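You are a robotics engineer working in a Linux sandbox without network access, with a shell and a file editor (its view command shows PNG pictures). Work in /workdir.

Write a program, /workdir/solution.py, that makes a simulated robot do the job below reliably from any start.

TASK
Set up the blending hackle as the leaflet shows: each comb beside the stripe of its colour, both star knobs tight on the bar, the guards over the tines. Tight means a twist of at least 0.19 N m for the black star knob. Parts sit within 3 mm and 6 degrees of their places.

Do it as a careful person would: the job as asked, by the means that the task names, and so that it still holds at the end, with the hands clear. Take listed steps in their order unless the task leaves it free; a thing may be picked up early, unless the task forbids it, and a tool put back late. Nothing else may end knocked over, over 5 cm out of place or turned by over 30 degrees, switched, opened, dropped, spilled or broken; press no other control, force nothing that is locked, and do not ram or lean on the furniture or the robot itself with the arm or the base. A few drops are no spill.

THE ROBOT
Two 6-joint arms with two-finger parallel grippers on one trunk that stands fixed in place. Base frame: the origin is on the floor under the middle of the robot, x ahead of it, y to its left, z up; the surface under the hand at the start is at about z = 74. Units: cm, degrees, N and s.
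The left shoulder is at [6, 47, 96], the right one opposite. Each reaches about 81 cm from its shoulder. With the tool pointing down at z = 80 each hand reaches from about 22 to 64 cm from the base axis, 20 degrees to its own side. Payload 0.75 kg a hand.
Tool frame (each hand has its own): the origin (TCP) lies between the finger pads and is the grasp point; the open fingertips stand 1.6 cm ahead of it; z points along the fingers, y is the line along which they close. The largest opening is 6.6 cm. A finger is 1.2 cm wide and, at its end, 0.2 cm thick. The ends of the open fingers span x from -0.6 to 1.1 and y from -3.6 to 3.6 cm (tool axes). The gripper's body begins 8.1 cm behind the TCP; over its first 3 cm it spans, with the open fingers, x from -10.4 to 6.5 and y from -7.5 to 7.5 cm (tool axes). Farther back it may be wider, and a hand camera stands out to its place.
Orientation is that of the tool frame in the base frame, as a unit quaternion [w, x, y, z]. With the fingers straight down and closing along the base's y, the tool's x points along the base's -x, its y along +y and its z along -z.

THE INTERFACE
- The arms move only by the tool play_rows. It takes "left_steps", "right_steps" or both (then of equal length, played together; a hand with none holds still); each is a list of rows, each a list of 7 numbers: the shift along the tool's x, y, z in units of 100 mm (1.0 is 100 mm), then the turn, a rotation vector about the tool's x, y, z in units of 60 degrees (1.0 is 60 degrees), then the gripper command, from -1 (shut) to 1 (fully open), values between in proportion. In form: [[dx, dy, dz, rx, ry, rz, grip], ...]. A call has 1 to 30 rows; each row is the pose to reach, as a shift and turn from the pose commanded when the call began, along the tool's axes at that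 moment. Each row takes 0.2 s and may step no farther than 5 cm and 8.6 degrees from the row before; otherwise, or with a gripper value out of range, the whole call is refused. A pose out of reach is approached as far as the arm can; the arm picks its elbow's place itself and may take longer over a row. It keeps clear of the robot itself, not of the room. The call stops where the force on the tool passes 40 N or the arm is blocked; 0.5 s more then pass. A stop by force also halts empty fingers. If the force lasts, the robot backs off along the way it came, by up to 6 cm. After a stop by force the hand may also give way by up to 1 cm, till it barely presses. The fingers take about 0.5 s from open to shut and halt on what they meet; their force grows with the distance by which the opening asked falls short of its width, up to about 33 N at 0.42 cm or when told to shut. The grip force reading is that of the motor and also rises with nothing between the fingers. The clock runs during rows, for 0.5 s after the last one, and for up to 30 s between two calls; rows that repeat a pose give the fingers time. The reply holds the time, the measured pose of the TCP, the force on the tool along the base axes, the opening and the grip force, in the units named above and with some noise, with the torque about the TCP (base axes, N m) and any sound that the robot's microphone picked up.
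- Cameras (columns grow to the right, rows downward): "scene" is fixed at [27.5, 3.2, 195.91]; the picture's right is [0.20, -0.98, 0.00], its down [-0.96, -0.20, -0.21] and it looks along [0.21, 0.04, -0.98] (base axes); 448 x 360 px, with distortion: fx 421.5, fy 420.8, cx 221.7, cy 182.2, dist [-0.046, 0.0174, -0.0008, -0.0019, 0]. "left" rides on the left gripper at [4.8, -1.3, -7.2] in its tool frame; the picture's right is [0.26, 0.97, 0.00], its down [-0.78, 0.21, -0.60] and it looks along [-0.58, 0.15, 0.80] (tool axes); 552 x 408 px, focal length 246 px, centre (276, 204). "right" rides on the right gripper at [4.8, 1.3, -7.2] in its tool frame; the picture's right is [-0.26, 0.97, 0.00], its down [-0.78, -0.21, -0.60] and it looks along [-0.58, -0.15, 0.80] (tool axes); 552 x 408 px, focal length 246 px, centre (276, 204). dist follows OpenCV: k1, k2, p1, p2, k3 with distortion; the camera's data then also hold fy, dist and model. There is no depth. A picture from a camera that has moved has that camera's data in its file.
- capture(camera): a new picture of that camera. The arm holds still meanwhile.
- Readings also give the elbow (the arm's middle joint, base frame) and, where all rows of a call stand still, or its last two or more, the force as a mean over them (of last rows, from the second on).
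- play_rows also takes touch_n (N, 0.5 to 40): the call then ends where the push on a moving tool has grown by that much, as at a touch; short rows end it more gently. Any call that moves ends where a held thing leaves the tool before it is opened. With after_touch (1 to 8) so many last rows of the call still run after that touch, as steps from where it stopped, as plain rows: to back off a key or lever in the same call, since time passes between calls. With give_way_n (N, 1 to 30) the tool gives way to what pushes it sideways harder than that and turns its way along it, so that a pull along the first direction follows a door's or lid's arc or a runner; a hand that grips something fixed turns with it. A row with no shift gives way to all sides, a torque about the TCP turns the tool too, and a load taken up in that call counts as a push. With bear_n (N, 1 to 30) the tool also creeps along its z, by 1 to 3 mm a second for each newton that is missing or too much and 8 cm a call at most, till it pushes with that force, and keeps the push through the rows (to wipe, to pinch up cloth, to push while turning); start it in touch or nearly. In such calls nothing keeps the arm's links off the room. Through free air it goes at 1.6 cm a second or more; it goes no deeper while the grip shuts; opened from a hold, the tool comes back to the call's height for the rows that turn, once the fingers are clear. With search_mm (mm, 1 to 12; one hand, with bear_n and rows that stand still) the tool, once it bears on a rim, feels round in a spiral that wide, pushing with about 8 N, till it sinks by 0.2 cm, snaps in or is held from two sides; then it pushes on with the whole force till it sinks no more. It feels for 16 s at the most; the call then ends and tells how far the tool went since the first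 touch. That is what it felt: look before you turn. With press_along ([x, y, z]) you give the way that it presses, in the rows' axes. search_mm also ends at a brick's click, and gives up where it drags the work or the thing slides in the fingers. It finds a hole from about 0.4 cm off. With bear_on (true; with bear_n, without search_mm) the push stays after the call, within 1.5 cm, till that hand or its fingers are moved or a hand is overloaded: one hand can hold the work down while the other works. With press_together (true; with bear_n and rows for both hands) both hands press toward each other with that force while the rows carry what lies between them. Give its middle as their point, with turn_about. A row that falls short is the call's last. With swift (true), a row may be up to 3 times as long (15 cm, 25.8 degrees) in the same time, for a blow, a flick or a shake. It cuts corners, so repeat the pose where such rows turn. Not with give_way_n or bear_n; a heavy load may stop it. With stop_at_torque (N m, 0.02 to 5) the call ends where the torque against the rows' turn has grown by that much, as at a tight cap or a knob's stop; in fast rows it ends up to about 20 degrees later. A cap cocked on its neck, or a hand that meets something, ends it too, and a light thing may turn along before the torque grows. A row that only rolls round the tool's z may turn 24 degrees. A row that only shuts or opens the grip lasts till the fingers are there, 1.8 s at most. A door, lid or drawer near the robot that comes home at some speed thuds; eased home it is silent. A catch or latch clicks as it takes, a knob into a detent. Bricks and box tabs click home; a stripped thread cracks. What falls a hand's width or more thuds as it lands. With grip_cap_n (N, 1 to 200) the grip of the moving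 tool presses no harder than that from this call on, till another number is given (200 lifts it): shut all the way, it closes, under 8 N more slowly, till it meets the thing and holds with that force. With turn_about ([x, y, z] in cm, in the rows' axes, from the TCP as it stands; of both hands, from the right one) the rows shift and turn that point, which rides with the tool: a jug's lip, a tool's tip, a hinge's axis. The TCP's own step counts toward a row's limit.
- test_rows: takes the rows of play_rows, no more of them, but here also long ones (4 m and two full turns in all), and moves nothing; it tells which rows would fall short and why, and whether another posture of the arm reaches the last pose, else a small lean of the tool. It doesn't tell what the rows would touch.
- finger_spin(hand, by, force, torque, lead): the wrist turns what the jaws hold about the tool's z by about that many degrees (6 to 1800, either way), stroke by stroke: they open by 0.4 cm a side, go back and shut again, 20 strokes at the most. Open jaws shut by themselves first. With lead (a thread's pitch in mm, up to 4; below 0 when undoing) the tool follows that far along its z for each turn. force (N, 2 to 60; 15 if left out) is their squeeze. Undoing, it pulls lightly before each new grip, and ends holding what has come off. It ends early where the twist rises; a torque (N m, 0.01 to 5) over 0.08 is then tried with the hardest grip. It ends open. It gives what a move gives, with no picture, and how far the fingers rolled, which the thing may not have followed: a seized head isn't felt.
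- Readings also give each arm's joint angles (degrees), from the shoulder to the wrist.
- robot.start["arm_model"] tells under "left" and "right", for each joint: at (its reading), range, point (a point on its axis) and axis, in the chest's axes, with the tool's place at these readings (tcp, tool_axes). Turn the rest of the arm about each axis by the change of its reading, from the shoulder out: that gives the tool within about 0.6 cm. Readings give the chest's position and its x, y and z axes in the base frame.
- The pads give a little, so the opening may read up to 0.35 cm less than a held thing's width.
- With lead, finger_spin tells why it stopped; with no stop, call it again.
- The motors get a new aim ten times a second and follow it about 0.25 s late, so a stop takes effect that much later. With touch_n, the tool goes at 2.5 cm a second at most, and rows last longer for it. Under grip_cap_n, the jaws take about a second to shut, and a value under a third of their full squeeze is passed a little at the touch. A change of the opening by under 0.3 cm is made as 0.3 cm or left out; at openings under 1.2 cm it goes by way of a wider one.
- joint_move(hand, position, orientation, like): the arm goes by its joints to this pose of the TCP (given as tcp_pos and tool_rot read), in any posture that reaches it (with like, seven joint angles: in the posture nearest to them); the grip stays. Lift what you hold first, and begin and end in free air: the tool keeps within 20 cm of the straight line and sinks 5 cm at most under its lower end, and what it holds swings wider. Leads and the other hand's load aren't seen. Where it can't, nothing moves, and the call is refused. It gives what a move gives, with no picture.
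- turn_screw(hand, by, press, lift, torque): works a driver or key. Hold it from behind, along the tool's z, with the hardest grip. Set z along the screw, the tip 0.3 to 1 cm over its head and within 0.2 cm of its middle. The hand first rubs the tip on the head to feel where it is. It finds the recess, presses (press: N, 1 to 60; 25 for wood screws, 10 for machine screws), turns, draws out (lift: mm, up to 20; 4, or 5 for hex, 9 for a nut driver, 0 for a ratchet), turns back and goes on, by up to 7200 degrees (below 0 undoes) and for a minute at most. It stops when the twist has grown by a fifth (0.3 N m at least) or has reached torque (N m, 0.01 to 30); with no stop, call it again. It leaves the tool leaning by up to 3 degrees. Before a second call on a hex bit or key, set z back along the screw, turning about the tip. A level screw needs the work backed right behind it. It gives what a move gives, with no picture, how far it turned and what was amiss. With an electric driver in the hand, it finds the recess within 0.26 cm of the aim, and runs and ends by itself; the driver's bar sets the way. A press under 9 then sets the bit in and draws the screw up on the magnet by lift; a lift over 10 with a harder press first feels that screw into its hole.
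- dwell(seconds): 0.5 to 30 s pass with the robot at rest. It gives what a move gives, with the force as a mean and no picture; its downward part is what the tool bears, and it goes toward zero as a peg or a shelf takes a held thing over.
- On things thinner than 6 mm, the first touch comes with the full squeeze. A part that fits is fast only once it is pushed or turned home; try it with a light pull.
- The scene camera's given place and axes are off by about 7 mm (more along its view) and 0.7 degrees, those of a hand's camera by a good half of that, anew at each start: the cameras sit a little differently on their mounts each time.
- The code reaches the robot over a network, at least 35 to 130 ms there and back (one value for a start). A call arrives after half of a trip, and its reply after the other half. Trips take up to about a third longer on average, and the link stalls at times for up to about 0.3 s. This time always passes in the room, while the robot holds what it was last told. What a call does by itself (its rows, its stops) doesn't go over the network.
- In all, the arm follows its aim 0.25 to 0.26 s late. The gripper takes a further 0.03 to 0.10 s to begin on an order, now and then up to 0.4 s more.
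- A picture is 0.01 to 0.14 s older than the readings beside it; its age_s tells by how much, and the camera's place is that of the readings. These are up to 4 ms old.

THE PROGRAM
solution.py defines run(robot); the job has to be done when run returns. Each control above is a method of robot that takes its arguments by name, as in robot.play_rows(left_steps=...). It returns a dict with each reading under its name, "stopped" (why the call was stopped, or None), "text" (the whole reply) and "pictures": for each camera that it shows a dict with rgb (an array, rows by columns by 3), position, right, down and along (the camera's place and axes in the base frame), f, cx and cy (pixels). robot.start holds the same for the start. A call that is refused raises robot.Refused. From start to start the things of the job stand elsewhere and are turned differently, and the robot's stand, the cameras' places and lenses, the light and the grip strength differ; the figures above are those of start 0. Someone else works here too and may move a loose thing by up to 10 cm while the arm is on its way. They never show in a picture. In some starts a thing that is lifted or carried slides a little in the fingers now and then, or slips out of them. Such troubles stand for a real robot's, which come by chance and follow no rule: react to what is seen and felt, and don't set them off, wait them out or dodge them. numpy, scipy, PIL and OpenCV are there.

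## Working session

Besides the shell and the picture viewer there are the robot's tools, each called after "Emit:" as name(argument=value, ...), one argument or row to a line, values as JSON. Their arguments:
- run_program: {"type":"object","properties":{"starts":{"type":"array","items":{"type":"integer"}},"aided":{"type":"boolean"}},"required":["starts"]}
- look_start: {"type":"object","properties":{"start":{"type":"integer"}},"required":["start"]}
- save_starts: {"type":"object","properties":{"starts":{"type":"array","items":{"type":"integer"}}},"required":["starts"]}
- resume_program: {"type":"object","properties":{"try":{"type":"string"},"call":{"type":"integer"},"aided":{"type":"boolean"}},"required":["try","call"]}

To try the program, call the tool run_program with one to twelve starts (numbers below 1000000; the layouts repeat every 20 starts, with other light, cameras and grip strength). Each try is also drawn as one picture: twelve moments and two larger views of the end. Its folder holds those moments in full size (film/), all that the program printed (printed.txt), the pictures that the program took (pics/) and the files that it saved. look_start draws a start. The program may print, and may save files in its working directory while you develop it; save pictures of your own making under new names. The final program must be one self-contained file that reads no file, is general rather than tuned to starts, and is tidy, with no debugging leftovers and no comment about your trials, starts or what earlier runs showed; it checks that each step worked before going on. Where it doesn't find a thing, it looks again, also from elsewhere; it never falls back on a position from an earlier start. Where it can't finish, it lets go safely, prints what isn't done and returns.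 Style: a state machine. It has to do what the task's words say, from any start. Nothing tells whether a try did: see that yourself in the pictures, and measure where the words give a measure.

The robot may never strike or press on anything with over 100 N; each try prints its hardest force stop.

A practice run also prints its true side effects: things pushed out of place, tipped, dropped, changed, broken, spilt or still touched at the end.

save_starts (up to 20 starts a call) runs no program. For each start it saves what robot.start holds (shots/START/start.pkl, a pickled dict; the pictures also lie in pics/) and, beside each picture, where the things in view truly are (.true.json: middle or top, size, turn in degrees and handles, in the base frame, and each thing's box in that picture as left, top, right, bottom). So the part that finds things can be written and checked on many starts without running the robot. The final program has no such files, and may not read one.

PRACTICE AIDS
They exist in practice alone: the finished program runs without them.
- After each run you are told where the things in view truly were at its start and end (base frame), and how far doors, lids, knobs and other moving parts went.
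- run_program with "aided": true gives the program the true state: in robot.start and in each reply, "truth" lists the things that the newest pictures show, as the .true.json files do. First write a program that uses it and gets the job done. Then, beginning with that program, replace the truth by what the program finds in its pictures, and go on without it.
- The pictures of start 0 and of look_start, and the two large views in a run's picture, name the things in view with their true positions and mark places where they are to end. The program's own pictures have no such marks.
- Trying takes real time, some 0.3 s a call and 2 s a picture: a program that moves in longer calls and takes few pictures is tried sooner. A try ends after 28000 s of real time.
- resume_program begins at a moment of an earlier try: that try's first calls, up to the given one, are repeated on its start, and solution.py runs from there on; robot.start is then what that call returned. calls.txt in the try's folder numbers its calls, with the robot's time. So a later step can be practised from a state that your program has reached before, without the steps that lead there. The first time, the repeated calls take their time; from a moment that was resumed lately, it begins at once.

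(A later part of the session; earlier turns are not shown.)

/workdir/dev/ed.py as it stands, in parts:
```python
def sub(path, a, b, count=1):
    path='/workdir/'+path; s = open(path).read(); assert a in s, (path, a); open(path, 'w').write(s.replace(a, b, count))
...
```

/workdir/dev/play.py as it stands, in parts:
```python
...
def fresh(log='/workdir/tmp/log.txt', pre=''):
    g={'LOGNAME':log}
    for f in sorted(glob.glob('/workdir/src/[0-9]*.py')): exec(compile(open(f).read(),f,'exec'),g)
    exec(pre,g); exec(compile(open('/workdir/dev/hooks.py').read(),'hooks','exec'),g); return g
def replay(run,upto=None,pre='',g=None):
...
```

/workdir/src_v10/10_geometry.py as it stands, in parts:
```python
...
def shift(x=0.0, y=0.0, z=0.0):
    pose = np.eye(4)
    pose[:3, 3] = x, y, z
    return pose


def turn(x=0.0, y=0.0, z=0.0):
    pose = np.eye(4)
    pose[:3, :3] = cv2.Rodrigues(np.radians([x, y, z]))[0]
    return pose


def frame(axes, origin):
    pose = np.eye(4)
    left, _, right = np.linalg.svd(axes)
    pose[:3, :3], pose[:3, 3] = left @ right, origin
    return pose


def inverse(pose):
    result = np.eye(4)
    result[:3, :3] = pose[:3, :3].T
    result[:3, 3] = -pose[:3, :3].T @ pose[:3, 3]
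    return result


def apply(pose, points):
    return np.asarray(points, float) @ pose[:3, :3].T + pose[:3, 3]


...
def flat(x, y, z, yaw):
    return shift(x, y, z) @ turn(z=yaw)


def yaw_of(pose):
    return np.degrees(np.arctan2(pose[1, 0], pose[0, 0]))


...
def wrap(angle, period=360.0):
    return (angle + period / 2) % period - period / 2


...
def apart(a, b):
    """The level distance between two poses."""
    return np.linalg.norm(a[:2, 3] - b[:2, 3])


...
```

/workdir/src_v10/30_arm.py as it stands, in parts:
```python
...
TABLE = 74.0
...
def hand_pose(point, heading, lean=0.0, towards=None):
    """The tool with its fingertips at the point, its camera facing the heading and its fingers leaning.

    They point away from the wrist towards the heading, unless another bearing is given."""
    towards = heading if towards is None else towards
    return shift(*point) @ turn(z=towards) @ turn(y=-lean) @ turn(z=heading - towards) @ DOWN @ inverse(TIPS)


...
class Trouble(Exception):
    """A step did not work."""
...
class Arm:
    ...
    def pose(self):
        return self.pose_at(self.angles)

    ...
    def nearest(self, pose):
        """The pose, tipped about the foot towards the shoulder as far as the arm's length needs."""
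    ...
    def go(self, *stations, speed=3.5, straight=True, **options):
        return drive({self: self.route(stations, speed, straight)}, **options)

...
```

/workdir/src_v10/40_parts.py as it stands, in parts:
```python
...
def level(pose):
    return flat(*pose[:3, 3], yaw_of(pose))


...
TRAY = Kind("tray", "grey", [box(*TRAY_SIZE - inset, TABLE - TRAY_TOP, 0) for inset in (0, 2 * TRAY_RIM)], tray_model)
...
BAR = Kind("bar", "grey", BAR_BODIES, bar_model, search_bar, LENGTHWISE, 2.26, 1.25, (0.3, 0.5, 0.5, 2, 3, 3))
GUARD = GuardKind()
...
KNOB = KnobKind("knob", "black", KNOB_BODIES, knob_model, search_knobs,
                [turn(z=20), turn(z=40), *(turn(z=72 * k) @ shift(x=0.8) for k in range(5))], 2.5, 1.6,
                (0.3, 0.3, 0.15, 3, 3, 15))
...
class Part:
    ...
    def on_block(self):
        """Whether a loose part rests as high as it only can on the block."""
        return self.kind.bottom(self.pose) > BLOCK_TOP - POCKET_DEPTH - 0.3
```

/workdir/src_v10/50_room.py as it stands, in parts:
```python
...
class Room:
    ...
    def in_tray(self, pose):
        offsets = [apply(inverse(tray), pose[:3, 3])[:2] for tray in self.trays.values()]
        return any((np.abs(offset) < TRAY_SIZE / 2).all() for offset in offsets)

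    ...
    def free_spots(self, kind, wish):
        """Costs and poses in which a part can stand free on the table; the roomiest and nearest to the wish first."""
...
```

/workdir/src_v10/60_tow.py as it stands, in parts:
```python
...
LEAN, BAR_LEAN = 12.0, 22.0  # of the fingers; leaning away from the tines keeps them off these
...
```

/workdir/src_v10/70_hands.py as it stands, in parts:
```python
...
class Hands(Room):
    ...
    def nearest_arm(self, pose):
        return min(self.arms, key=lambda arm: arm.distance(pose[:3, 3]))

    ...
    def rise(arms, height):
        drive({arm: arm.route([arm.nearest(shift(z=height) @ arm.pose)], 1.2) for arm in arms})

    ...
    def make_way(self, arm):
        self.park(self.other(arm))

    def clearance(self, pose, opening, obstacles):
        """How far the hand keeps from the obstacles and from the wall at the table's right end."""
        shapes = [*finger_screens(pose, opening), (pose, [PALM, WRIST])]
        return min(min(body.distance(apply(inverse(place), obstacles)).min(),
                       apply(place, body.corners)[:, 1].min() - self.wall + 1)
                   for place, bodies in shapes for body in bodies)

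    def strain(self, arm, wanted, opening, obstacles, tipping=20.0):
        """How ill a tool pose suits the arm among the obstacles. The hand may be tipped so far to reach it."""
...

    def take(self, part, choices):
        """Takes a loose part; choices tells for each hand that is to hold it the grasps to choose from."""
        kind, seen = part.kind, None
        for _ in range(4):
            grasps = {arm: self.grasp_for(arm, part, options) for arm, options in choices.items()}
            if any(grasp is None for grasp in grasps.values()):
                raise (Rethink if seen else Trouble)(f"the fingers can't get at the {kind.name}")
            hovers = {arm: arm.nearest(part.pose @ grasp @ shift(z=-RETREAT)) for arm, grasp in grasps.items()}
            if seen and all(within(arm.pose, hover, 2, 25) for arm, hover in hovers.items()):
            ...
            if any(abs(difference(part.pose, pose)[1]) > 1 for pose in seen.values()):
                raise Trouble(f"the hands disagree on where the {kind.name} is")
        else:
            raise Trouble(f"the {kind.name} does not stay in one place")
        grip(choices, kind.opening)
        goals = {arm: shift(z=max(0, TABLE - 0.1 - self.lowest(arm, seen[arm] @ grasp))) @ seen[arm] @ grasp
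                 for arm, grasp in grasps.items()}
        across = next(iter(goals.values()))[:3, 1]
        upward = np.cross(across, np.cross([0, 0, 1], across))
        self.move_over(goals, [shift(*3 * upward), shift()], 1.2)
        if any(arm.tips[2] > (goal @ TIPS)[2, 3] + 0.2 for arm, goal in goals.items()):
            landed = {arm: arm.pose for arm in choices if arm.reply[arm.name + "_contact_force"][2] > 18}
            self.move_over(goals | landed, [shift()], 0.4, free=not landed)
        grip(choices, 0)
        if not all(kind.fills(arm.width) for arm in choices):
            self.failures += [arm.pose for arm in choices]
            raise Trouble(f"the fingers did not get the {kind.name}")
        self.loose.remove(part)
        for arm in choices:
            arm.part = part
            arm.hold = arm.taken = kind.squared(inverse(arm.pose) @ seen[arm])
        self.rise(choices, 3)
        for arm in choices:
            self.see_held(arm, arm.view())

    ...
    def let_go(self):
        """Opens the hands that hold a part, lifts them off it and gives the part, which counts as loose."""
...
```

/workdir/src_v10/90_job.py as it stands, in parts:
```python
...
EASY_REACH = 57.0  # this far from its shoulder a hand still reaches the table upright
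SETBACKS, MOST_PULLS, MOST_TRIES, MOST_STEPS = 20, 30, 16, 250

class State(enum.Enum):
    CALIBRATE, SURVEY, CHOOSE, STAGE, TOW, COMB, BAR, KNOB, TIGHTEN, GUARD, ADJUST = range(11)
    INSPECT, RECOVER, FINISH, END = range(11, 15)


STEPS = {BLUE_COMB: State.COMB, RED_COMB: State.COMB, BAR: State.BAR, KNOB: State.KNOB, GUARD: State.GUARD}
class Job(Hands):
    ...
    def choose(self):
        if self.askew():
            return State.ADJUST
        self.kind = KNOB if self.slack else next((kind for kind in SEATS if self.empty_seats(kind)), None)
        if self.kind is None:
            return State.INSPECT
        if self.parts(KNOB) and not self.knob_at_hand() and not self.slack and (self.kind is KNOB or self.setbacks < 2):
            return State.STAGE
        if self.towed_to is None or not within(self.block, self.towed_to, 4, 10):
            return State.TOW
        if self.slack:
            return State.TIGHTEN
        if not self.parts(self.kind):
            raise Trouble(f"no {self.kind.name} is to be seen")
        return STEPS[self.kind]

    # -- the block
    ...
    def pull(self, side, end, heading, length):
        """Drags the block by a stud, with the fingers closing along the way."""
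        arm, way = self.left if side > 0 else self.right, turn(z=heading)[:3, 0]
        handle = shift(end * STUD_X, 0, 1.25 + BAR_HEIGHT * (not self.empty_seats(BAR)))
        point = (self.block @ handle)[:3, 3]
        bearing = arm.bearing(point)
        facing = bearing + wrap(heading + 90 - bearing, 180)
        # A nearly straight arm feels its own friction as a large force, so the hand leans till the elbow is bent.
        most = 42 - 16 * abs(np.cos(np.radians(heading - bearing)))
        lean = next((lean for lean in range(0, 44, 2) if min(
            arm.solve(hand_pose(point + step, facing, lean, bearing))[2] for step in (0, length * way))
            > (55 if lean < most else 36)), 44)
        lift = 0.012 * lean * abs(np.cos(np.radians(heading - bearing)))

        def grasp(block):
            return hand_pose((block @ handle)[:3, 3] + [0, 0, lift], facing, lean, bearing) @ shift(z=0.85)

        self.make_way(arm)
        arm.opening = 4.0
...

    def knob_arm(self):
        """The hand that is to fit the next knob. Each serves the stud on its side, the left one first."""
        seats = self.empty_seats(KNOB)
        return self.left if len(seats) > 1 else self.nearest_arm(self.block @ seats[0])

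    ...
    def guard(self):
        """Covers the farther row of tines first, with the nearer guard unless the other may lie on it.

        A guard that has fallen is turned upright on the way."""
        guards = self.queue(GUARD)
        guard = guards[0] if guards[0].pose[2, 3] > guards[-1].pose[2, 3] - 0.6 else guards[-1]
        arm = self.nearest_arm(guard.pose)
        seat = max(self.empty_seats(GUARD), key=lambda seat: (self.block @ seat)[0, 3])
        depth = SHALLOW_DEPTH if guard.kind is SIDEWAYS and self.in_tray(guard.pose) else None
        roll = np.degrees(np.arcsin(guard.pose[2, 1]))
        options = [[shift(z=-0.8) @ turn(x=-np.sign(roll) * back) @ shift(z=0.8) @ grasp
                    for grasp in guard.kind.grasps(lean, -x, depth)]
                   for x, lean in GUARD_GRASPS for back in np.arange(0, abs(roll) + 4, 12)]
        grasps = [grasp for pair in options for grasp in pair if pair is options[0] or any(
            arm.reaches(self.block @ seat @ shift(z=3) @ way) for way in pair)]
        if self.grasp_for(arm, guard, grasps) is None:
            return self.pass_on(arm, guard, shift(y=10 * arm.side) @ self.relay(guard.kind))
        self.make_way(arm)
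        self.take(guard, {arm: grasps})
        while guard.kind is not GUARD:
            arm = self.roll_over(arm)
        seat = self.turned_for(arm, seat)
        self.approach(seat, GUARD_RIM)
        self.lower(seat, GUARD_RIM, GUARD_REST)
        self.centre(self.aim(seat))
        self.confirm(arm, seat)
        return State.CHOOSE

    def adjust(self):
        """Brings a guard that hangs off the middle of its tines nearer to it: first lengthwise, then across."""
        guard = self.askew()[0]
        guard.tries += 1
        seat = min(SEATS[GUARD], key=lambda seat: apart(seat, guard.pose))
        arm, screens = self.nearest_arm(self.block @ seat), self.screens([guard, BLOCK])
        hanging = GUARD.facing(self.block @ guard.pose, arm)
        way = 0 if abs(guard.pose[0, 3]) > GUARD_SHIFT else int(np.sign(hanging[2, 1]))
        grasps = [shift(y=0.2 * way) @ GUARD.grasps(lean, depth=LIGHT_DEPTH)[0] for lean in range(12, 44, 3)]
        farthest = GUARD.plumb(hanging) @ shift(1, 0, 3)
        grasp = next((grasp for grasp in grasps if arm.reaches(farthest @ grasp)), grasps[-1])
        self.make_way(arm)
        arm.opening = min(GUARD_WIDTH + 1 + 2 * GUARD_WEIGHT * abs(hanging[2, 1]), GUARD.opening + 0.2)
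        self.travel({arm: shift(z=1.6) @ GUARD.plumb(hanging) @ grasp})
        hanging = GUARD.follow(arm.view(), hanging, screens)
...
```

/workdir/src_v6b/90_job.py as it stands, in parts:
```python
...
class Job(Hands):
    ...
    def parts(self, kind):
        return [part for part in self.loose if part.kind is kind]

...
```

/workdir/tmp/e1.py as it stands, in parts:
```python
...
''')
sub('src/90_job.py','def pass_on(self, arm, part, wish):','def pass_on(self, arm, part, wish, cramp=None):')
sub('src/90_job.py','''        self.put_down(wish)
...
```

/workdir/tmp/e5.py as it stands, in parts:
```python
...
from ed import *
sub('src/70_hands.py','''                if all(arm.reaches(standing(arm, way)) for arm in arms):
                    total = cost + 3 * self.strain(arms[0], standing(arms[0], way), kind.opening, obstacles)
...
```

```bash
cd /workdir && cat src/40_parts.py
```

```text
# ------------------------------------------------------------------ the parts

RED_CHANNEL, GREEN_CHANNEL = np.array([1.0, 0, 0]), np.array([0, 1.0, 0])
WARM = np.array([1.0, 0, -1.0])

# The block's frame: origin in the middle of its top, x along it, the blue stripe towards +y.
BLOCK_TOP, BLOCK_LENGTH, BLOCK_WIDTH = 77.6, 29.0, 9.6
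POCKET_X, POCKET_Y, POCKET_DEPTH = (-6.75, -2.25, 2.25, 6.75), 1.7, 1.2
STUD_X, STUD_TOP, STRIPE_Y = 12.2, 2.1, 3.76
BLOCK_ROWS = [(0, 0, BLOCK_LENGTH, BLOCK_WIDTH, RED_CHANNEL, 1), (0, STRIPE_Y, 17.56, 0.88, RED_CHANNEL, -1),
              (0, -STRIPE_Y, 17.56, 0.88, GREEN_CHANNEL, -1),
              *[(x, POCKET_Y, 4.1, 1.91, RED_CHANNEL, -1) for x in POCKET_X],
              *[(x, -POCKET_Y, 4.1, 1.91, GREEN_CHANNEL, -1) for x in POCKET_X]]
STRIPES = {"blue": box(17.56, 0.88, -0.01, 0.01, y=STRIPE_Y), "red": box(17.56, 0.88, -0.01, 0.01, y=-STRIPE_Y)}
WOOD = box(BLOCK_LENGTH, BLOCK_WIDTH, -2.65, 0)
TRAY_TOP, TRAY_FLOOR, TRAY_SIZE, TRAY_RIM = 75.3, 74.6, np.array([33.9, 26.0]), 0.52


def block_model(eye):
    sides = outline_rows([WOOD], eye, WARM)
    return np.vstack([sides[sides[:, 2] < -0.1], *(rectangle_rows(x, y, 0, length, width, colour, eye, sign)
                                                   for x, y, length, width, colour, sign in BLOCK_ROWS)])


def tray_model(eye):
    (length, width), rim = TRAY_SIZE, TRAY_RIM
    outer = outline_rows([box(length, width, TABLE - TRAY_TOP, 0)], eye, WARM)
    rows = [outer]
    for axis, side in itertools.product((0, 1), (1, -1)):
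        inward, half = -side * np.eye(3)[axis], np.r_[TRAY_SIZE / 2 - rim, 0]
        middle, along = -inward * half, np.eye(3)[1 - axis] * half
        middle[2] = TRAY_FLOOR - TRAY_TOP if inward @ (eye - middle) > 0 else 0
        rows.append(edge_rows(middle - along, middle + along, inward, WARM, eye))
    return np.vstack(rows)


def search_block(views):
    plan = Plan((16, -36), (78, 32), 0.4)
    top = [(0, 0, BLOCK_LENGTH, BLOCK_WIDTH, 1.0), (0, STRIPE_Y, 18, 0.9, -1), (0, -STRIPE_Y, 18, 0.9, -1)]
    around = [(0, 0, BLOCK_LENGTH + 6, BLOCK_WIDTH + 6, 1.0), (0, 0, BLOCK_LENGTH, BLOCK_WIDTH, -1.0)]
    layers = [(plan.layer(views, "wood", BLOCK_TOP), top), (plan.layer(views, "table", BLOCK_TOP), around),
              (plan.layer(views, "blue", BLOCK_TOP), [(0, STRIPE_Y, 18, 0.9, 4)]),
              (plan.layer(views, "red", BLOCK_TOP), [(0, -STRIPE_Y, 18, 0.9, 4)])]
    return [flat(x, y, BLOCK_TOP, yaw) for _, x, y, yaw in plan.search(layers, np.arange(-180, 180, 4), 3)]


def with_blue_left(view, block):
    """The block's pose, turned round if its bluer stripe lies on the wrong side."""
    warmth = []
    for y in (STRIPE_Y, -STRIPE_Y):
        points = apply(block, np.linspace((-8, y, 0), (8, y, 0), 33))
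        colours = view.sample(view.rgb, view.project(points))[view.shows(points)] + 8
        warmth.append(np.log(colours[:, 0] / colours[:, 2]).mean() if len(colours) else 0.4)
    return block if warmth[0] < warmth[1] else block @ turn(z=180)


def search_tray(views, side):
    plan = Plan((15, side * 35 - 35), (85, side * 35 + 35), 0.4)
    length, width = TRAY_SIZE
    rim = [(0, 0, length + 0.6, width + 0.6, 2), (0, 0, length - 1.8, width - 1.8, -2)]
    inner = [(0, 0, length - 2, width - 2, 1), (0, 0, length - 7, width - 7, -1)]
    outer = [(0, 0, length + 6, width + 6, 1), (0, 0, length + 1, width + 1, -1)]
    layers = [(plan.layer(views, shade, TRAY_TOP), shape) for shade, shape in
              (("wood", rim), ("grey", inner), ("table", outer))]
    score, x, y, yaw = plan.search(layers, np.arange(-24, 25, 2))[0]
    return score, flat(x, y, TRAY_TOP, yaw)


# A comb's frame: origin between the tines where the fingertips take it, x along the row of tines.
COMB_GRIP, COMB_HEIGHT = 6.7, 9.2
COMB_COLOURS = {"blue": np.array([0.5, -1.5, 1.0]), "red": np.array([0.8, -1.6, 0.8])}
COMB_CORE = [box(3.76, 1.56, 0.12 - COMB_GRIP, 1.1 - COMB_GRIP), box(3.76, 0.66, 1.09 - COMB_GRIP, 3.1 - COMB_GRIP)]
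COMB_SUNK = [box(3.8, 1.6, 1.1 - COMB_GRIP, 1.15 - COMB_GRIP), box(3.82, 0.62, 1.14 - COMB_GRIP, 3.2 - COMB_GRIP)]
COMB_BODIES = [box(4.05, 0.95, 1.2 - COMB_GRIP, 3.25 - COMB_GRIP), box(4.05, 1.85, -COMB_GRIP, 1.25 - COMB_GRIP),
               box(3.7, 0.32, 3.25 - COMB_GRIP, COMB_HEIGHT - COMB_GRIP)]


def comb_model(colour, core=COMB_CORE):
    def model(eye):
        rows = outline_rows(core, eye, COMB_COLOURS[colour], rounding=0.12, spacing=0.007)
        enter, leave = COMB_BODIES[2].pierce(eye, rows[:, :3])
        return rows[enter > leave]
    return model


def comb_search(colour):
    def search(views, low, high):
        plan = Plan(low, high, 0.2)
        layer = plan.layer(views, colour, TRAY_FLOOR + 0.3, TRAY_FLOOR + 1.4, TRAY_FLOOR + 2.5, unseen=-1)
        shape = [(0, 0, 4, 0.9, 1.0), (0, 0, 4.8, 2.2, -0.15)]
        return [flat(x, y, TRAY_FLOOR + COMB_GRIP, yaw)
                for score, x, y, yaw in plan.search([(layer, shape)], np.arange(0, 180, 10), 6, (3, 2)) if score > -0.3]
    return search


# The frames of the bar, a guard and a knob: origin in the middle of the top, x along the part or through a lobe.
BAR_LENGTH, BAR_WIDTH, BAR_HEIGHT = 27.2, 2.3, 1.2
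GUARD_LENGTH, GUARD_WIDTH, GUARD_HEIGHT = 19.2, 1.6, 2.6
GUARD_SLOT = (17.4, 0.58)
GUARD_ROOF, GUARD_WEIGHT = 0.7, 1.7  # how far under its top the slot ends, and its weight acts
KNOB_RADIUS, KNOB_HEIGHT = 1.343, 1.8
BAR_BODIES, BAR_CORE = [box(BAR_LENGTH, BAR_WIDTH, -BAR_HEIGHT, 0)], [box(27.14, 2.24, -1.15, 0)]
GUARD_BODIES = [box(GUARD_LENGTH, GUARD_WIDTH, -GUARD_HEIGHT, 0)]
SIDEWAYS_BODIES = [box(GUARD_LENGTH, GUARD_HEIGHT, -GUARD_WIDTH, 0)]
KNOB_BODIES = [Convex(np.vstack([ring(KNOB_RADIUS, z, 6, phase) for z in (-1.09, -0.08) for phase in (6.2, -6.2)]
                                + [ring(1.23, 0, 12, 15)])), prism(0.68, -KNOB_HEIGHT, -1.08, 12)]


def bar_model(eye):
    holes = [circle_rows(x, 0.39, GREY, eye, False) for x in (STUD_X, -STUD_X)]
    return np.vstack([outline_rows(BAR_CORE, eye, GREY, False), crease_rows(BAR_CORE, eye, GREY), *holes])


def guard_model(eye, bodies=GUARD_BODIES):
    return np.vstack([outline_rows(bodies, eye, GREY, False), crease_rows(bodies, eye, GREY)])


def sideways_model(eye):
    return guard_model(eye, SIDEWAYS_BODIES)


def upturned_model(eye):
    return np.vstack([guard_model(eye), rectangle_rows(0, 0, 0, *GUARD_SLOT, GREY, eye, -1)])


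def hanging_guard_model(eye):
    """The lower edges are easily mistaken for others, and are left out. The ends, which show the roll, count twice."""
    rows = guard_model(eye)
    ends = np.abs(rows[:, 0]) > GUARD_LENGTH / 2 - 0.01
    return np.vstack([rows[ends], rows[ends | (rows[:, 2] > -0.01)]])


def knob_model(eye, dark=True):
    rows = [outline_rows(KNOB_BODIES, eye, -GREY, dark, spacing=0.007)]
    if abs(unit(eye)[2]) > 0.2:
        rows.append(circle_rows(0, 0.338, -GREY, eye) - KNOB_HEIGHT * (eye[2] < 0) * np.eye(13)[2])
    return np.vstack(rows)


def shiny_knob_model(eye):
    """From close by, a face that mirrors the light may be as bright as the ground."""
    return knob_model(eye, dark=False)


def disc(radius):
    return cv2.getStructuringElement(cv2.MORPH_ELLIPSE, (2 * int(radius) + 1,) * 2)


def search_bar(views, low, high):
    plan = Plan(low, high, 0.3)
    light, wood, table = (plan.layer(views, shade, TABLE + 2) for shade in ("light", "wood", "table"))
    ridge = np.sqrt(cv2.morphologyEx(light, cv2.MORPH_TOPHAT, disc(2.4 / plan.cell))) - np.maximum(wood, table) / 2
    strip = [(0, 0, BAR_LENGTH, BAR_WIDTH, 1.3), (0, 0, BAR_LENGTH + 4, BAR_WIDTH + 1.5, -0.3)]
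    return [flat(x, y, TABLE + 2, yaw) for _, x, y, yaw in plan.search([(ridge, strip)], np.arange(0, 180, 3), 5)]


def search_guards(views, low, high):
    plan = Plan(low, high, 0.25)
    wood = plan.layer(views, "wood", TRAY_TOP + 0.6, TRAY_TOP + 1.5, unseen=-1)
    light = plan.layer(views, "light", TRAY_TOP + 2, unseen=-1)
    ridge = np.sqrt(cv2.morphologyEx(light, cv2.MORPH_TOPHAT, disc(2 / plan.cell))) + 0.3 * wood
    strip = [(0, 0, GUARD_LENGTH, GUARD_WIDTH, 2), (0, 0, GUARD_LENGTH + 3, GUARD_WIDTH + 1.8, -0.8)]
    return [flat(x, y, TRAY_TOP + GUARD_HEIGHT, yaw)
            for _, x, y, yaw in plan.search([(ridge, strip)], np.arange(0, 180, 3), 6, (9, 2))]


def search_knobs(views, low, high):
    """Spots from which it gets lighter in all directions."""
    plan, spots = Plan(low, high, 0.2), 0
    for view in views:
        light = np.log(cv2.GaussianBlur(plan.layer([view], "light", TRAY_FLOOR + 1.3), (0, 0), 1) + 1.4)
        light[plan.layer([view], "free", TRAY_FLOOR + 1.3) < 0.5] = np.nan
        rises = [np.subtract(*(ndimage.shift(light, radius * way, order=0, cval=np.nan) for radius in (1.9, 0.9)))
                 for way in ring(1 / plan.cell, 0, 12)[:, :2]]
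        near = 1 / (1 + (np.linalg.norm(plan.grid - view.eye[:2], axis=2) / 30) ** 4)
        spots = spots + near * np.maximum(np.clip(np.nan_to_num(rises) / 0.2, -1, 1).mean(0), 0) ** 3
    return [flat(x, y, TRAY_FLOOR + KNOB_HEIGHT, 0)
            for score, x, y, _ in plan.search([(spots, [(0, 0, 0.6, 0.6, 1)])], [0], 4) if score > 0.35]


def search_border(views, low, high, axis):
    """Where the table begins, going along a base axis."""
    plan = Plan(low, high, 0.25)
    table = np.sum([np.clip(plan.layer([view], "table", TABLE), -0.3, 1) for view in views], (0, 2 - axis))
    rise = np.convolve(table, np.repeat([1, -1], 8), "same")
    return low[axis] + plan.cell * (7.5 + rise[8:-8].argmax())


def level(pose):
    return flat(*pose[:3, 3], yaw_of(pose))


def toppled(pose):
    return tilt_of(pose) > 25


class Kind:
    """A sort of thing: its shape, how it is found and fitted in pictures, and how the fingers take it.

    variants are other first guesses for a fit; width is what the shut fingers read on it, depth how far
    under its origin their lowest corners go, and play how much it shifts in them as they shut."""

    symmetry = 180  # the turn about its upright that leaves it the same
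    turns = (0, 180)  # the turns about its upright from which the fingers take it
    spare = 1.4  # how much wider than it the fingers open to let go
    falls = ()  # the turns that take it from upright to the ways in which it lies once it has toppled
    sure_far = sure_near = 0.55  # the share of its edges that has to be found, in a survey and from before it
    sure_still = 0.66  # the share for a fitted one to count as still there

    def __init__(self, name, colour, bodies, model, search=None, variants=(), width=0.0, depth=0.0, play=()):
        self.name, self.colour, self.bodies, self.model, self.search = name, colour, bodies, model, search
        self.variants, self.width, self.depth, self.play = [np.eye(4), *variants], width, depth, play
        self.seated_model, self.forms = model, [self]
        self.skin = np.vstack([np.linspace(a, b, int(np.linalg.norm(b - a) / 0.7) + 2)
                               for body in bodies for a, b, _, _ in body.edges])
        self.size, self.height = np.ptp(self.skin, axis=0), -self.skin[:, 2].min()
        self.middle = bodies[0].corners.mean(0)
        self.opening, self.release = width + 1.4, width + self.spare

    def fills(self, width):
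        """Whether shut fingers that read this width may have it between them."""
        return max(self.width - 0.35, 0.05) < width < self.width + 0.35

    def bottom(self, pose):
        return apply(pose, self.skin)[:, 2].min()

    def lying(self, pose, fall):
        """Its pose on the same spot of the same ground, turned from upright by the fall."""
        result = shift(*apply(pose, self.middle)) @ fall @ shift(*-self.middle)
        return shift(z=self.bottom(pose) - self.bottom(result)) @ result

    def grasps(self, lean, x=0.0, depth=None):
        """Tool poses in the thing's frame."""
        z = 0.55 * np.sin(np.radians(lean)) - (depth or self.depth)
        return [turn(z=angle) @ hand_pose((x, 0, z), 0, lean) for angle in self.turns]

    def righting_grasps(self, pose):
        """For a toppled thing: tool poses in its frame that close along the axis about which it fell."""
        upward, tilt = np.degrees(np.arctan2(pose[2, 1], pose[2, 0])), tilt_of(pose)
        return [shift(*self.middle) @ turn(z=upward) @ turn(y=tilt - lean) @ hand_pose((0, 0, -0.4), heading)
                for heading, most in ((0, LEANS[1]), (180, -LEANS[0])) for lean in np.linspace(0, min(most, tilt), 5)]

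    def squared(self, hold):
        """A pose in the tool's frame after the flat pads have shut on the thing and set it straight."""
        tips = TIPS[:3, 3]
        pinched = apply(inverse(hold), tips) * [1, 0, 1] if self.symmetry == 180 else self.middle
        up = unit(hold[:3, 2] * [1, 0, 1])
        along = unit(np.cross(hold[:3, 1] * (1 if self.symmetry < 180 else [0, 1, 0]), up))
        result = frame(np.c_[along, np.cross(up, along), up], apply(hold, pinched) * [1, 0, 1])
        return result @ shift(*-pinched)

    def tint(self, view, pose, screens=()):
        """From -1 to 1: how well the picture has this kind's colour where the pose puts it."""
        inside = view.cover([(pose, self.bodies[:1])]) & (view.shade("free") > 0) & ~view.cover(screens)
        return view.shade(self.colour)[inside].mean() if inside.any() else -0.5

    def fit(self, view, guess, reaches, screens=(), variants=None, model=None):
        """Fits a loose thing of this kind near the guess. Edges round another colour don't count."""
        sigma = [1.5, 1.5, 0.7, 3, 3, min(20, 120 / self.size[0])]
        guesses = [guess @ variant for variant in self.variants[:variants]]
        fit = best_fit([view], model or self.model, guesses, sigma, reaches, screens, 0.9)
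        if self.tint(view, fit.pose, screens) < -0.7:
            fit.share = 0.0
        fit.kind = self
        return fit

    def reconsider(self, view, fit, guess, screens):
        """The fit, or a better one if the thing has fallen over."""
        return fit

    def vantages(self, place, arm):
        """Poses from which the hand may look at it in this place, each with its merit."""
        foot, heading = apply(place, self.middle), yaw_of(arm.pose @ DOWN)
        return [(flat(*foot, heading + swing) @ hand_pose((-back, side, 0), 0, 10), 1 - abs(swing) / 200)
                for swing, back, side in itertools.product((0, 40, -40, 80, -80), (3, 10), (-7, 0, 7))]

    def fit_seated(self, view, place, screens):
        return fit_pose([view], self.seated_model, place, [0.05, 0.05, 0.05, 0.3, 0.3, 0.5], (3, 2, 1.5), screens)


class KnobKind(Kind):
    symmetry, turns = 60, range(0, 360, 15)
    falls = [turn(z=bearing) @ turn(y=tilt) @ turn(z=bearing) for tilt in (47, 90) for bearing in range(0, 360, 30)]
    falls += [turn(y=180)]
    sure_near = 0.45  # a toppled knob shows few clear edges

    def reconsider(self, view, fit, guess, screens):
        near, falls = fit.pose if fit.share > 0.3 else guess, [np.eye(4), *self.falls] * (fit.share < 0.85)
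        fits = [self.fit(view, self.lying(near, fall), WIDE, screens, 2, shiny_knob_model) for fall in falls]
        return max([fit, *fits], key=lambda fit: fit.worth() * (1 - tilt_of(fit.pose) / 600))

    def fit_seated(self, view, place, screens):
        """It may be turned any way, and be anywhere on its thread."""
        guesses = [place @ shift(z=z) @ turn(z=angle) for z in (0, 0.4, -0.4) for angle in (0, 20, 40)]
        return best_fit([view], self.model, guesses, [0.1, 0.1, 0.2, 1, 1, 20], NEAR, screens, 0.75)


class GuardForm(Kind):
    """A guard with one of its faces up: its top or, after a fall, its slot or a side. Its frame is on that face."""

    spare, sure_far, sure_near = 0.8, 0.9, 0.78
    # How high over the table its two ends may lie.
    SLOPES = [(1, 1), (2.4, 2.4), (1, 4), (4, 1), (4.5, 4.5), (1, 7), (7, 1), (12, 12)]

    def __init__(self, name, bodies, model, width, depth):
        play = (0.3, 0.05, 0.3, 0.5, 3, 1.5)
        super().__init__(name, "wood", bodies, model, search_guards, LENGTHWISE, width, depth, play)
        face = [np.linspace((-9, y, 0), (9, y, 0), 25) for y in (0.2 * self.size[1], -0.2 * self.size[1])]
        self.skin = np.vstack([self.skin, *face])
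        self.opening = min(self.opening, 3.6)

    def rolled(self, angle, form):
        """The frame of another form, turned by this angle about its length, in its own frame."""
        return shift(*self.middle) @ turn(x=angle) @ shift(*-form.middle)

    def along(self, view, pose, heights):
        """Its pose with the ends at these heights, on the line that the given pose has in the picture."""
        a, b = (view.on_level(view.project(apply(pose, [x, 0, -1])), TABLE + z) for x, z in zip((-9, 9), heights))
        x, y, z = unit(b - a)
        yaw, slope = np.degrees([np.arctan2(y, x), np.arcsin(z)])
        return flat(*(a + b) / 2, yaw) @ turn(y=-slope) @ shift(*-self.middle)

    @staticmethod
    def fit_fallen(view, guess, screens=()):
        """The best fit of any form, at any slope, along the line that the guess has in the picture."""
        best = Fit(guess, 0, 0, None)
        for roll in (0, 25, -25):
            for heights, form in itertools.product(GuardForm.SLOPES, GUARD.forms):
                fit = form.fit(view, form.along(view, guess, heights) @ form.rolled(roll, form), WIDEST, screens)
                if fit.worth() > best.worth() and form.bottom(fit.pose) > TABLE - 1.2:
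                    best = fit
            if not 0.65 < best.share < 0.92:
                break
        return best

    def reconsider(self, view, fit, guess, screens):
        """If it has a narrow face up, that is either its top or its slot."""
        if fit.share < 0.9:
            fallen = self.fit_fallen(view, fit.pose if fit.share > 0.5 else guess, screens)
            fit = fallen if fallen.worth() > 1.15 * fit.worth() else fit
        if fit.kind is not SIDEWAYS:
            fit.kind = UPTURNED if self.slot_shows(view, fit.pose, screens) else GUARD
        return fit

    @staticmethod
    def slot_shows(view, pose, screens):
        """Whether its upper face is much darker along the middle than at the sides."""
        lines = [apply(pose, np.linspace((-8, y, 0), (8, y, 0), 33)) for y in (0, 0.12, -0.12, 0.55, -0.55)]
        shown = np.all([view.shows(line, screens) for line in lines], 0)
        light = np.array([view.sample(view.rgb, view.project(line))[shown] @ GREY + 1 for line in lines])
        return shown.any() and np.median(light[:3].min(0) / light[3:].min(0)) < 0.75


class GuardKind(GuardForm):
    """The upright guard. It hangs on the tips of the tines, and rolls till its weight is under them."""

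    def __init__(self):
        super().__init__("guard", GUARD_BODIES, guard_model, 1.5, 1.9)
        self.seated_model = hanging_guard_model

    @staticmethod
    def facing(pose, arm):
        """The same pose with its x pointing away from the arm's shoulder."""
        return pose @ turn(z=180 * (apply(inverse(pose), arm.shoulder)[0] > 0))

    @staticmethod
    def plumb(pose):
        """Where it would hang level on the tines that it hangs on in this pose."""
        return level(pose @ shift(z=-GUARD_WEIGHT)) @ shift(z=GUARD_WEIGHT)

    def vantages(self, place, arm):
        return [(self.facing(place, arm) @ hand_pose((-back, side, 0), 0, 12), 1 / (back - 10 + abs(side)))
                for back, side in itertools.product((11, 14), (0, 6.5, -6.5))]

    def fit_seated(self, view, place, screens):
        """Bare tines and the things under them have some of the same edges, so most have to be found."""
        guesses = [place @ shift(z=-GUARD_WEIGHT) @ turn(x=roll) @ shift(z=GUARD_WEIGHT)
                   for roll in (0, 5, -5, 10, -10)]
        fit = best_fit([view], self.seated_model, guesses, [0.3, 0.3, 0.05, 5, 0.5, 1], WIDE[1:], screens, 1)
        fit.share *= fit.share > 0.7
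        return fit

    def follow(self, view, pose, screens):
        """Its pose as a view from right over it has it. Such a view shows where its top is, but not its roll."""
        guesses = [pose @ shift(y=y) for y in (0, 0.25, -0.25)]
        fit = best_fit([view], self.seated_model, guesses, [0.1, 0.4, 0.15, 0.05, 0.3, 1], WIDE[1:], screens, 1)
        if fit.share < 0.45:
            raise Trouble("the guard is not where it was")
        return fit.pose


class CombKind(Kind):
    sure_still = 0.3  # against its neighbours a comb shows few edges

    def __init__(self, colour):
        super().__init__(colour + " comb", colour, COMB_BODIES, comb_model(colour), comb_search(colour),
                         [turn(z=25), turn(z=-25)], 0.17, 0.2, (0.12, 0.07, 0.12, 0.7, 1.5, 1))
        self.seated_model = comb_model(colour, COMB_SUNK)

    def fit_seated(self, view, place, screens):
        """An empty pocket has much the same edges, so the colour counts too."""
        fit = super().fit_seated(view, place, screens)
        fit.share *= self.tint(view, fit.pose, screens) > -0.4
        return fit


BLOCK = Kind("block", "wood", [box(BLOCK_LENGTH, BLOCK_WIDTH, TABLE - BLOCK_TOP, -0.02)], block_model)
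TRAY = Kind("tray", "grey", [box(*TRAY_SIZE - inset, TABLE - TRAY_TOP, 0) for inset in (0, 2 * TRAY_RIM)], tray_model)
BLUE_COMB, RED_COMB = CombKind("blue"), CombKind("red")
LENGTHWISE = [shift(x) for x in (0.8, -0.8, 2.2, -2.2)]
BAR = Kind("bar", "grey", BAR_BODIES, bar_model, search_bar, LENGTHWISE, 2.26, 1.25, (0.3, 0.5, 0.5, 2, 3, 3))
GUARD = GuardKind()
UPTURNED = GuardForm("upturned guard", GUARD_BODIES, upturned_model, 1.5, 1.9)
SIDEWAYS = GuardForm("guard on its side", SIDEWAYS_BODIES, sideways_model, 2.5, 1.4)
GUARD.forms = UPTURNED.forms = SIDEWAYS.forms = [GUARD, UPTURNED, SIDEWAYS]
KNOB = KnobKind("knob", "black", KNOB_BODIES, knob_model, search_knobs,
                [turn(z=20), turn(z=40), *(turn(z=72 * k) @ shift(x=0.8) for k in range(5))], 2.5, 1.6,
                (0.3, 0.3, 0.15, 3, 3, 15))

# Where the parts belong, in the block's frame and in the leaflet's order.
TINE_TOP = COMB_HEIGHT - POCKET_DEPTH
SEATS = {BLUE_COMB: [shift(x, POCKET_Y, COMB_GRIP - POCKET_DEPTH) for x in POCKET_X],
         RED_COMB: [shift(x, -POCKET_Y, COMB_GRIP - POCKET_DEPTH) for x in POCKET_X],
         BAR: [shift(z=BAR_HEIGHT)],
         KNOB: [shift(x, 0, BAR_HEIGHT + KNOB_HEIGHT) for x in (STUD_X, -STUD_X)],
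         GUARD: [shift(0, y, TINE_TOP + GUARD_ROOF) for y in (POCKET_Y, -POCKET_Y)]}


class Part:
    """A part with its pose: in the base frame while it is loose, in the block's frame once it is fitted."""

    def __init__(self, kind, pose):
        self.kind, self.pose = kind, pose
        self.tries = 0  # how often a guard was adjusted, or the bar put ready
        self.leads = {1: -0.04, -1: -0.04}  # how far past its place it is best pushed, to either side

    def overlaps(self, other):
        """Whether two sightings are of the same part. Long parts may lie across each other."""
        middle = apply(inverse(other.pose) @ self.pose, [self.kind.skin.mean(0)])
        across = self.kind.size[0] > 10 and abs(self.pose[:3, 0] @ other.pose[:3, 0]) < 0.9
        return not across and any(body.distance(middle)[0] < 0.8 for body in other.kind.bodies)

    def on_block(self):
        """Whether a loose part rests as high as it only can on the block."""
        return self.kind.bottom(self.pose) > BLOCK_TOP - POCKET_DEPTH - 0.3
```

```bash
cd /workdir && grep -n "RELAY\|BAR_LEAN\|BAR_GRIP\|GUARD_GRIP\|^LEAN\|STROKE =" src/60_tow.py | head; python - <<'E'
import sys; sys.path.insert(0,'dev')
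from ed import *
P,H,J='src/40_parts.py','src/70_hands.py','src/90_job.py'
sub(P,'''    def grasps(self, lean, x=0.0, depth=None):
        """Tool poses in the thing's frame."""
        z = 0.55 * np.sin(np.radians(lean)) - (depth or self.depth)
        return [turn(z=angle) @ hand_pose((x, 0, z), 0, lean) for angle in self.turns]
''','''    def grasps(self, lean, x=0.0, depth=None, roll=0.0):
        """Tool poses in the thing's frame; roll tilts them about its length."""
        z = 0.55 * np.sin(np.radians(lean)) - (depth or self.depth)
        tilt = shift(z=-0.8) @ turn(x=roll) @ shift(z=0.8)
        return [tilt @ turn(z=angle) @ hand_pose((x, 0, z), 0, lean) for angle in self.turns]
''')
sub(P,'''    @staticmethod
    def facing(pose, arm):
        """The same pose with its x pointing away from the arm's shoulder."""
        return pose @ turn(z=180 * (apply(inverse(pose), arm.shoulder)[0] > 0))

''','')
sub(P,'''def toppled(pose):''','''def facing(pose, arm):
    """The pose, turned round if need be, so that its x points away from the arm's shoulder."""
    return pose @ turn(z=180 * (apply(inverse(pose), arm.shoulder)[0] > 0))


def toppled(pose):''')
sub(P,'self.facing(place, arm)','facing(place, arm)')
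sub(P,'''        self.tries = 0  # how often a guard was adjusted, or the bar put ready
''','''        self.tries = 0  # how often a guard was adjusted, or the bar put ready
        self.drags = 0
''')
sub(J,'GUARD.facing(','facing(',9)
sub('dev/hooks.py','GUARD.facing(','facing(',9)
sub(J,'''        facing = bearing + wrap(heading + 90 - bearing, 180)''','''        across = bearing + wrap(heading + 90 - bearing, 180)''')
sub(J,'hand_pose(point + step, facing, lean, bearing)','hand_pose(point + step, across, lean, bearing)')
sub(J,'[0, 0, lift], facing, lean, bearing)','[0, 0, lift], across, lean, bearing)')
sub(J,'''        options = [[shift(z=-0.8) @ turn(x=-np.sign(roll) * back) @ shift(z=0.8) @ grasp
                    for grasp in guard.kind.grasps(lean, -x, depth)]
''','''        options = [guard.kind.grasps(lean, -x, depth, -np.sign(roll) * back)
''')
sub(J,'''    CALIBRATE, SURVEY, CHOOSE, STAGE, TOW, COMB, BAR, KNOB, TIGHTEN, GUARD, ADJUST = range(11)
    INSPECT, RECOVER, FINISH, END = range(11, 15)''','''    CALIBRATE, SURVEY, CHOOSE, STAGE, TOW, DRAG, COMB, BAR, KNOB, TIGHTEN, GUARD, ADJUST = range(12)
    INSPECT, RECOVER, FINISH, END = range(12, 16)''')
sub(J,'''        return STEPS[self.kind]
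''','''        return State.DRAG if self.hemmed() else STEPS[self.kind]
''')
sub(J,'''    def knob_arm(self):''','''    def elbow_room(self, kind, pose):
        """How far a hand on the middle of a long part in this pose keeps from the block and from what is on that."""
        grasp = facing(pose, self.nearest_arm(pose)) @ kind.grasps(BAR_LEAN)[0]
        return self.clearance(grasp, kind.opening, self.obstacles([TRAY, *self.loose]))

    def hemmed(self):
        """The long parts of the next kind that lie flat on the table where there is no room to take them."""
        return [part for part in self.parts(self.kind) if self.kind in (BAR, GUARD) and part.drags < MOST_DRAGS
                and abs(part.pose[2, 0]) < 0.1 and not part.on_block() and not self.in_tray(part.pose)
                and self.elbow_room(part.kind, part.pose) < 0.2]

    def drag(self):
        """Drags a hemmed part into the open, by an end or with the hand tilted away from what is beside it."""
        def burden(arm, grasp):
            return self.strain(arm, part.pose @ grasp, kind.opening, obstacles) + 5 * abs(grasp[2, 1])

        part = self.hemmed()[0]
        part.drags += 1
        kind, obstacles = part.kind, self.obstacles([part])
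        ways = itertools.product((14, 26, 38), np.multiply((0, 0.25, 0.45), -kind.size[0]), (0, 15, -15))
        grasps = [grasp for lean, x, roll in ways for grasp in kind.grasps(lean, x, roll=roll)]
        arm, grasp = min(itertools.product(self.arms, grasps), key=lambda choice: burden(*choice))
        if np.isfinite(burden(arm, grasp)):
            self.make_way(arm)
            self.take(part, {arm: [grasp]}, lift=0.3)
            start = flat(*part.pose[:2, 3], TABLE + kind.height, yaw_of(part.pose))
            spot = next((spot for _, spot in self.free_spots(kind, start)
                         if apart(start, spot) < 10 and self.elbow_room(kind, spot) > 1.5), start)
            arm.go(arm.nearest(spot @ inverse(start) @ arm.pose), speed=0.6, free=False, may_stop=True)
            self.let_go().pose = level(arm.pose @ shift() @ arm.hold) if False else spot
        return State.CHOOSE

    def knob_arm(self):''')
sub(J,"self.let_go().pose = level(arm.pose @ shift() @ arm.hold) if False else spot","self.let_go().pose = spot")
sub(J,'SETBACKS, MOST_PULLS, MOST_TRIES, MOST_STEPS = 20, 30, 16, 250','SETBACKS, MOST_PULLS, MOST_DRAGS, MOST_TRIES, MOST_STEPS = 20, 30, 2, 16, 250')
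sub(H,'def take(self, part, choices):','def take(self, part, choices, lift=3.0):')
sub(H,'self.rise(choices, 3)','self.rise(choices, lift)')
sub(H,'''        upward = np.cross(across, np.cross([0, 0, 1], across))
''','''        upward = np.cross(across, np.cross([0, 0, 1], across))
        failures, self.failures = self.failures, [*self.failures, *goals.values()]
''')
sub(H,'''            self.failures += [arm.pose for arm in choices]
            raise Trouble(f"the fingers did not get the {kind.name}")
''','''            raise Trouble(f"the fingers did not get the {kind.name}")
        self.failures = failures
''')
E
grep -n "def apart" -A4 src/10_geometry.py; grep -n "facing" src/*.py | cut -c1-150; cat tmp/c8.py; cat dev/play.py | head -80
```

```text
6:LEAN, BAR_LEAN = 12.0, 22.0  # of the fingers; leaning away from the tines keeps them off these
7:STROKE = 38.0  # a knob is turned from this far before the block's axis to this far past it
8:BAR_GRIP, GUARD_GRIP = 10.6, 5.5  # how far from their middles these are held
9:RELAY = 10.8  # how far behind the block's middle the hands pass things to each other
33:        outline, relay = centre[:, None] + axis[:, None] * self.OUTLINE, centre - 1j * RELAY * axis
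36:                  self.overreach(left, relay + BAR_GRIP * axis, SAFE, -axis, BAR_LEAN),
37:                  self.overreach(right, relay - BAR_GRIP * axis, SAFE, axis, BAR_LEAN)]
41:                       self.overreach(right, row - GUARD_GRIP * axis, SAFE + 1.5, axis),
82:def apart(a, b):
83-    """The level distance between two poses."""
84-    return np.linalg.norm(a[:2, 3] - b[:2, 3])
85-
86-
src/30_arm.py:25:    """The tool with its fingertips at the point, its camera facing the heading and its fingers leaning.
src/40_parts.py:195:def facing(pose, arm):
src/40_parts.py:375:        return [(facing(place, arm) @ hand_pose((-back, side, 0), 0, 12), 1 / (back - 10 + abs(side)))
src/90_job.py:198:        grasp = facing(pose, self.nearest_arm(pose)) @ kind.grasps(BAR_LEAN)[0]
src/90_job.py:418:        hanging = facing(self.block @ guard.pose, arm)
src/90_job.py:440:            guard.leads[way] += 0.5 * way * facing(self.block @ pose, arm)[2, 1] * (GUARD_WEIGHT - GUARD_ROOF)
import sys; sys.path.insert(0,'/workdir/dev')
from g import *
import time
for run,n in (('042_start608',320),('042_start608',365),('042_start608',408),('040_start408',364)):
  for j,v,loc in moments(g,run,lambda k,c:k==n):
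    a=v.arm; bar=a.part; j.see_held(a,v)
    obstacles=j.obstacles([bar]); choices = {j.right: BAR.grasps(BAR_LEAN, -BAR_GRIP)[:1], j.left: BAR.grasps(BAR_LEAN, -BAR_GRIP)[1:]}
    left=lambda pose: pose @ turn(z=0 if pose[1, 0] > 0 else 180)
    cramp=lambda pose: sum(j.strain(arm, left(pose) @ grasp, BAR.opening, obstacles, 1) for arm, (grasp,) in choices.items())
    for it in range(3):
        got=[]; j.set_down=lambda goal: got.append(goal(a)); t=time.time()
        j.put_down(j.relay(BAR),cramp); p=level(got[0]@a.hold); d=difference(j.relay(BAR),left(p))
        print(run[-3:],n,it,'%s at %s lean %.0f cramp %.1f gap %.1f (%.1fs)'%(d[[0,1,5]],p[:2,3],lean_of(got[0]),cramp(p),j.clearance(got[0],3.66,obstacles),time.time()-t))
        if cramp(p)<6+2*it: break
        bar.pose=p; a.part=None; a=j.nearest_arm(p); G=j.grasps_towards(a,bar,j.relay(BAR))
        if G is None: print('no grasp'); break
        a.hold=inverse(j.grasp_for(a,bar,G)); a.part=bar
"""replays a recorded run through the present dev build; gives its globals"""
import sys; sys.path.insert(0,'/workdir/dev')
import tools, glob, numpy as np, re, pickle
def fresh(log='/workdir/tmp/log.txt', pre=''):
    g={'LOGNAME':log}
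    for f in sorted(glob.glob('/workdir/src/[0-9]*.py')): exec(compile(open(f).read(),f,'exec'),g)
    exec(pre,g); exec(compile(open('/workdir/dev/hooks.py').read(),'hooks','exec'),g); return g
def replay(run,upto=None,pre='',g=None):
    g=g or fresh(pre=pre)
    try: g['run'](tools.Replay(run,upto))
    except tools.EndOfReplay as e: print('end of replay',e)
    return g
def states(run):
    f=open(f'/workdir/runs/{run}/states.pkl','rb'); out=[]
    while True:
        try: out.append(pickle.load(f))
        except EOFError: return out
def survey_views(g,run,k=0):
    """a job after the k-th survey of a run, and that survey's views (screens not yet added)"""
    S=states(run); i=[n for n,s in enumerate(S) if s[1]=='SURVEY'][k]; R=tools.replies(run)
    class Rb: start=R[0][2]; Refused=Exception
    j=g['Job'](Rb); after=S[i+1] if i+1<len(S) else None
    g['_restore'](j,after[2]); V=[]; n=0
    for name,kw,rep in R[1:]:
        if isinstance(rep,str): continue
        n+=1
        if n>after[0]: break
        if 'left_tcp_pos' in rep:
            for a in j.arms: a.read(rep)
        if n>S[i][0]:
            for c,p in rep.get('pictures',{}).items():
                a=getattr(j,c); v=g['_view'](a,p); v.n=n; V.append(v)
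    j.loose=[]; return j,V

import functools, zlib
@functools.lru_cache(1)
def _replies(run): return [r for r in tools.replies(run) if not isinstance(r[2],str)]
def index(run):
    f=open(f'/workdir/runs/{run}/views.pkl','rb'); out=[]
    while True:
        try: out.append(pickle.load(f))
        except EOFError: return out
def moments(g,run,test):
    """job, view and locals at each picture of a run for which test(n, callers) holds"""
    R=_replies(run); first=index(run)[0][0]; off=0 if first<5 else states(run)[0][0]
    for n,hand,chain,loc,z in index(run):
        if not test(n,chain): continue
        class Rb: start=R[0][2]; Refused=Exception
        j=g['Job'](Rb); parts=g['_restore'](j,pickle.loads(zlib.decompress(z))); a=getattr(j,hand)
        v=g['_view'](a,R[n-off][2]['pictures'][hand]); v.n=n; v.chain=chain
        yield j,v,{**loc,'part':parts.get(loc.get('part'))}
def job_at(g,run,n):
    """the job as it stood when the state at call n began"""
    R=tools.replies(run)[:1] if False else None
    f=open(f'/workdir/runs/{run}/replies.pkl','rb'); st=pickle.load(f)[2]
    class Rb: start=st; Refused=Exception
    j=g['Job'](Rb); f=open(f'/workdir/runs/{run}/states.pkl','rb')
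    while True:
        s=pickle.load(f)
        if s[0]>=n: break
    g['_restore'](j,s[2]); return j
```

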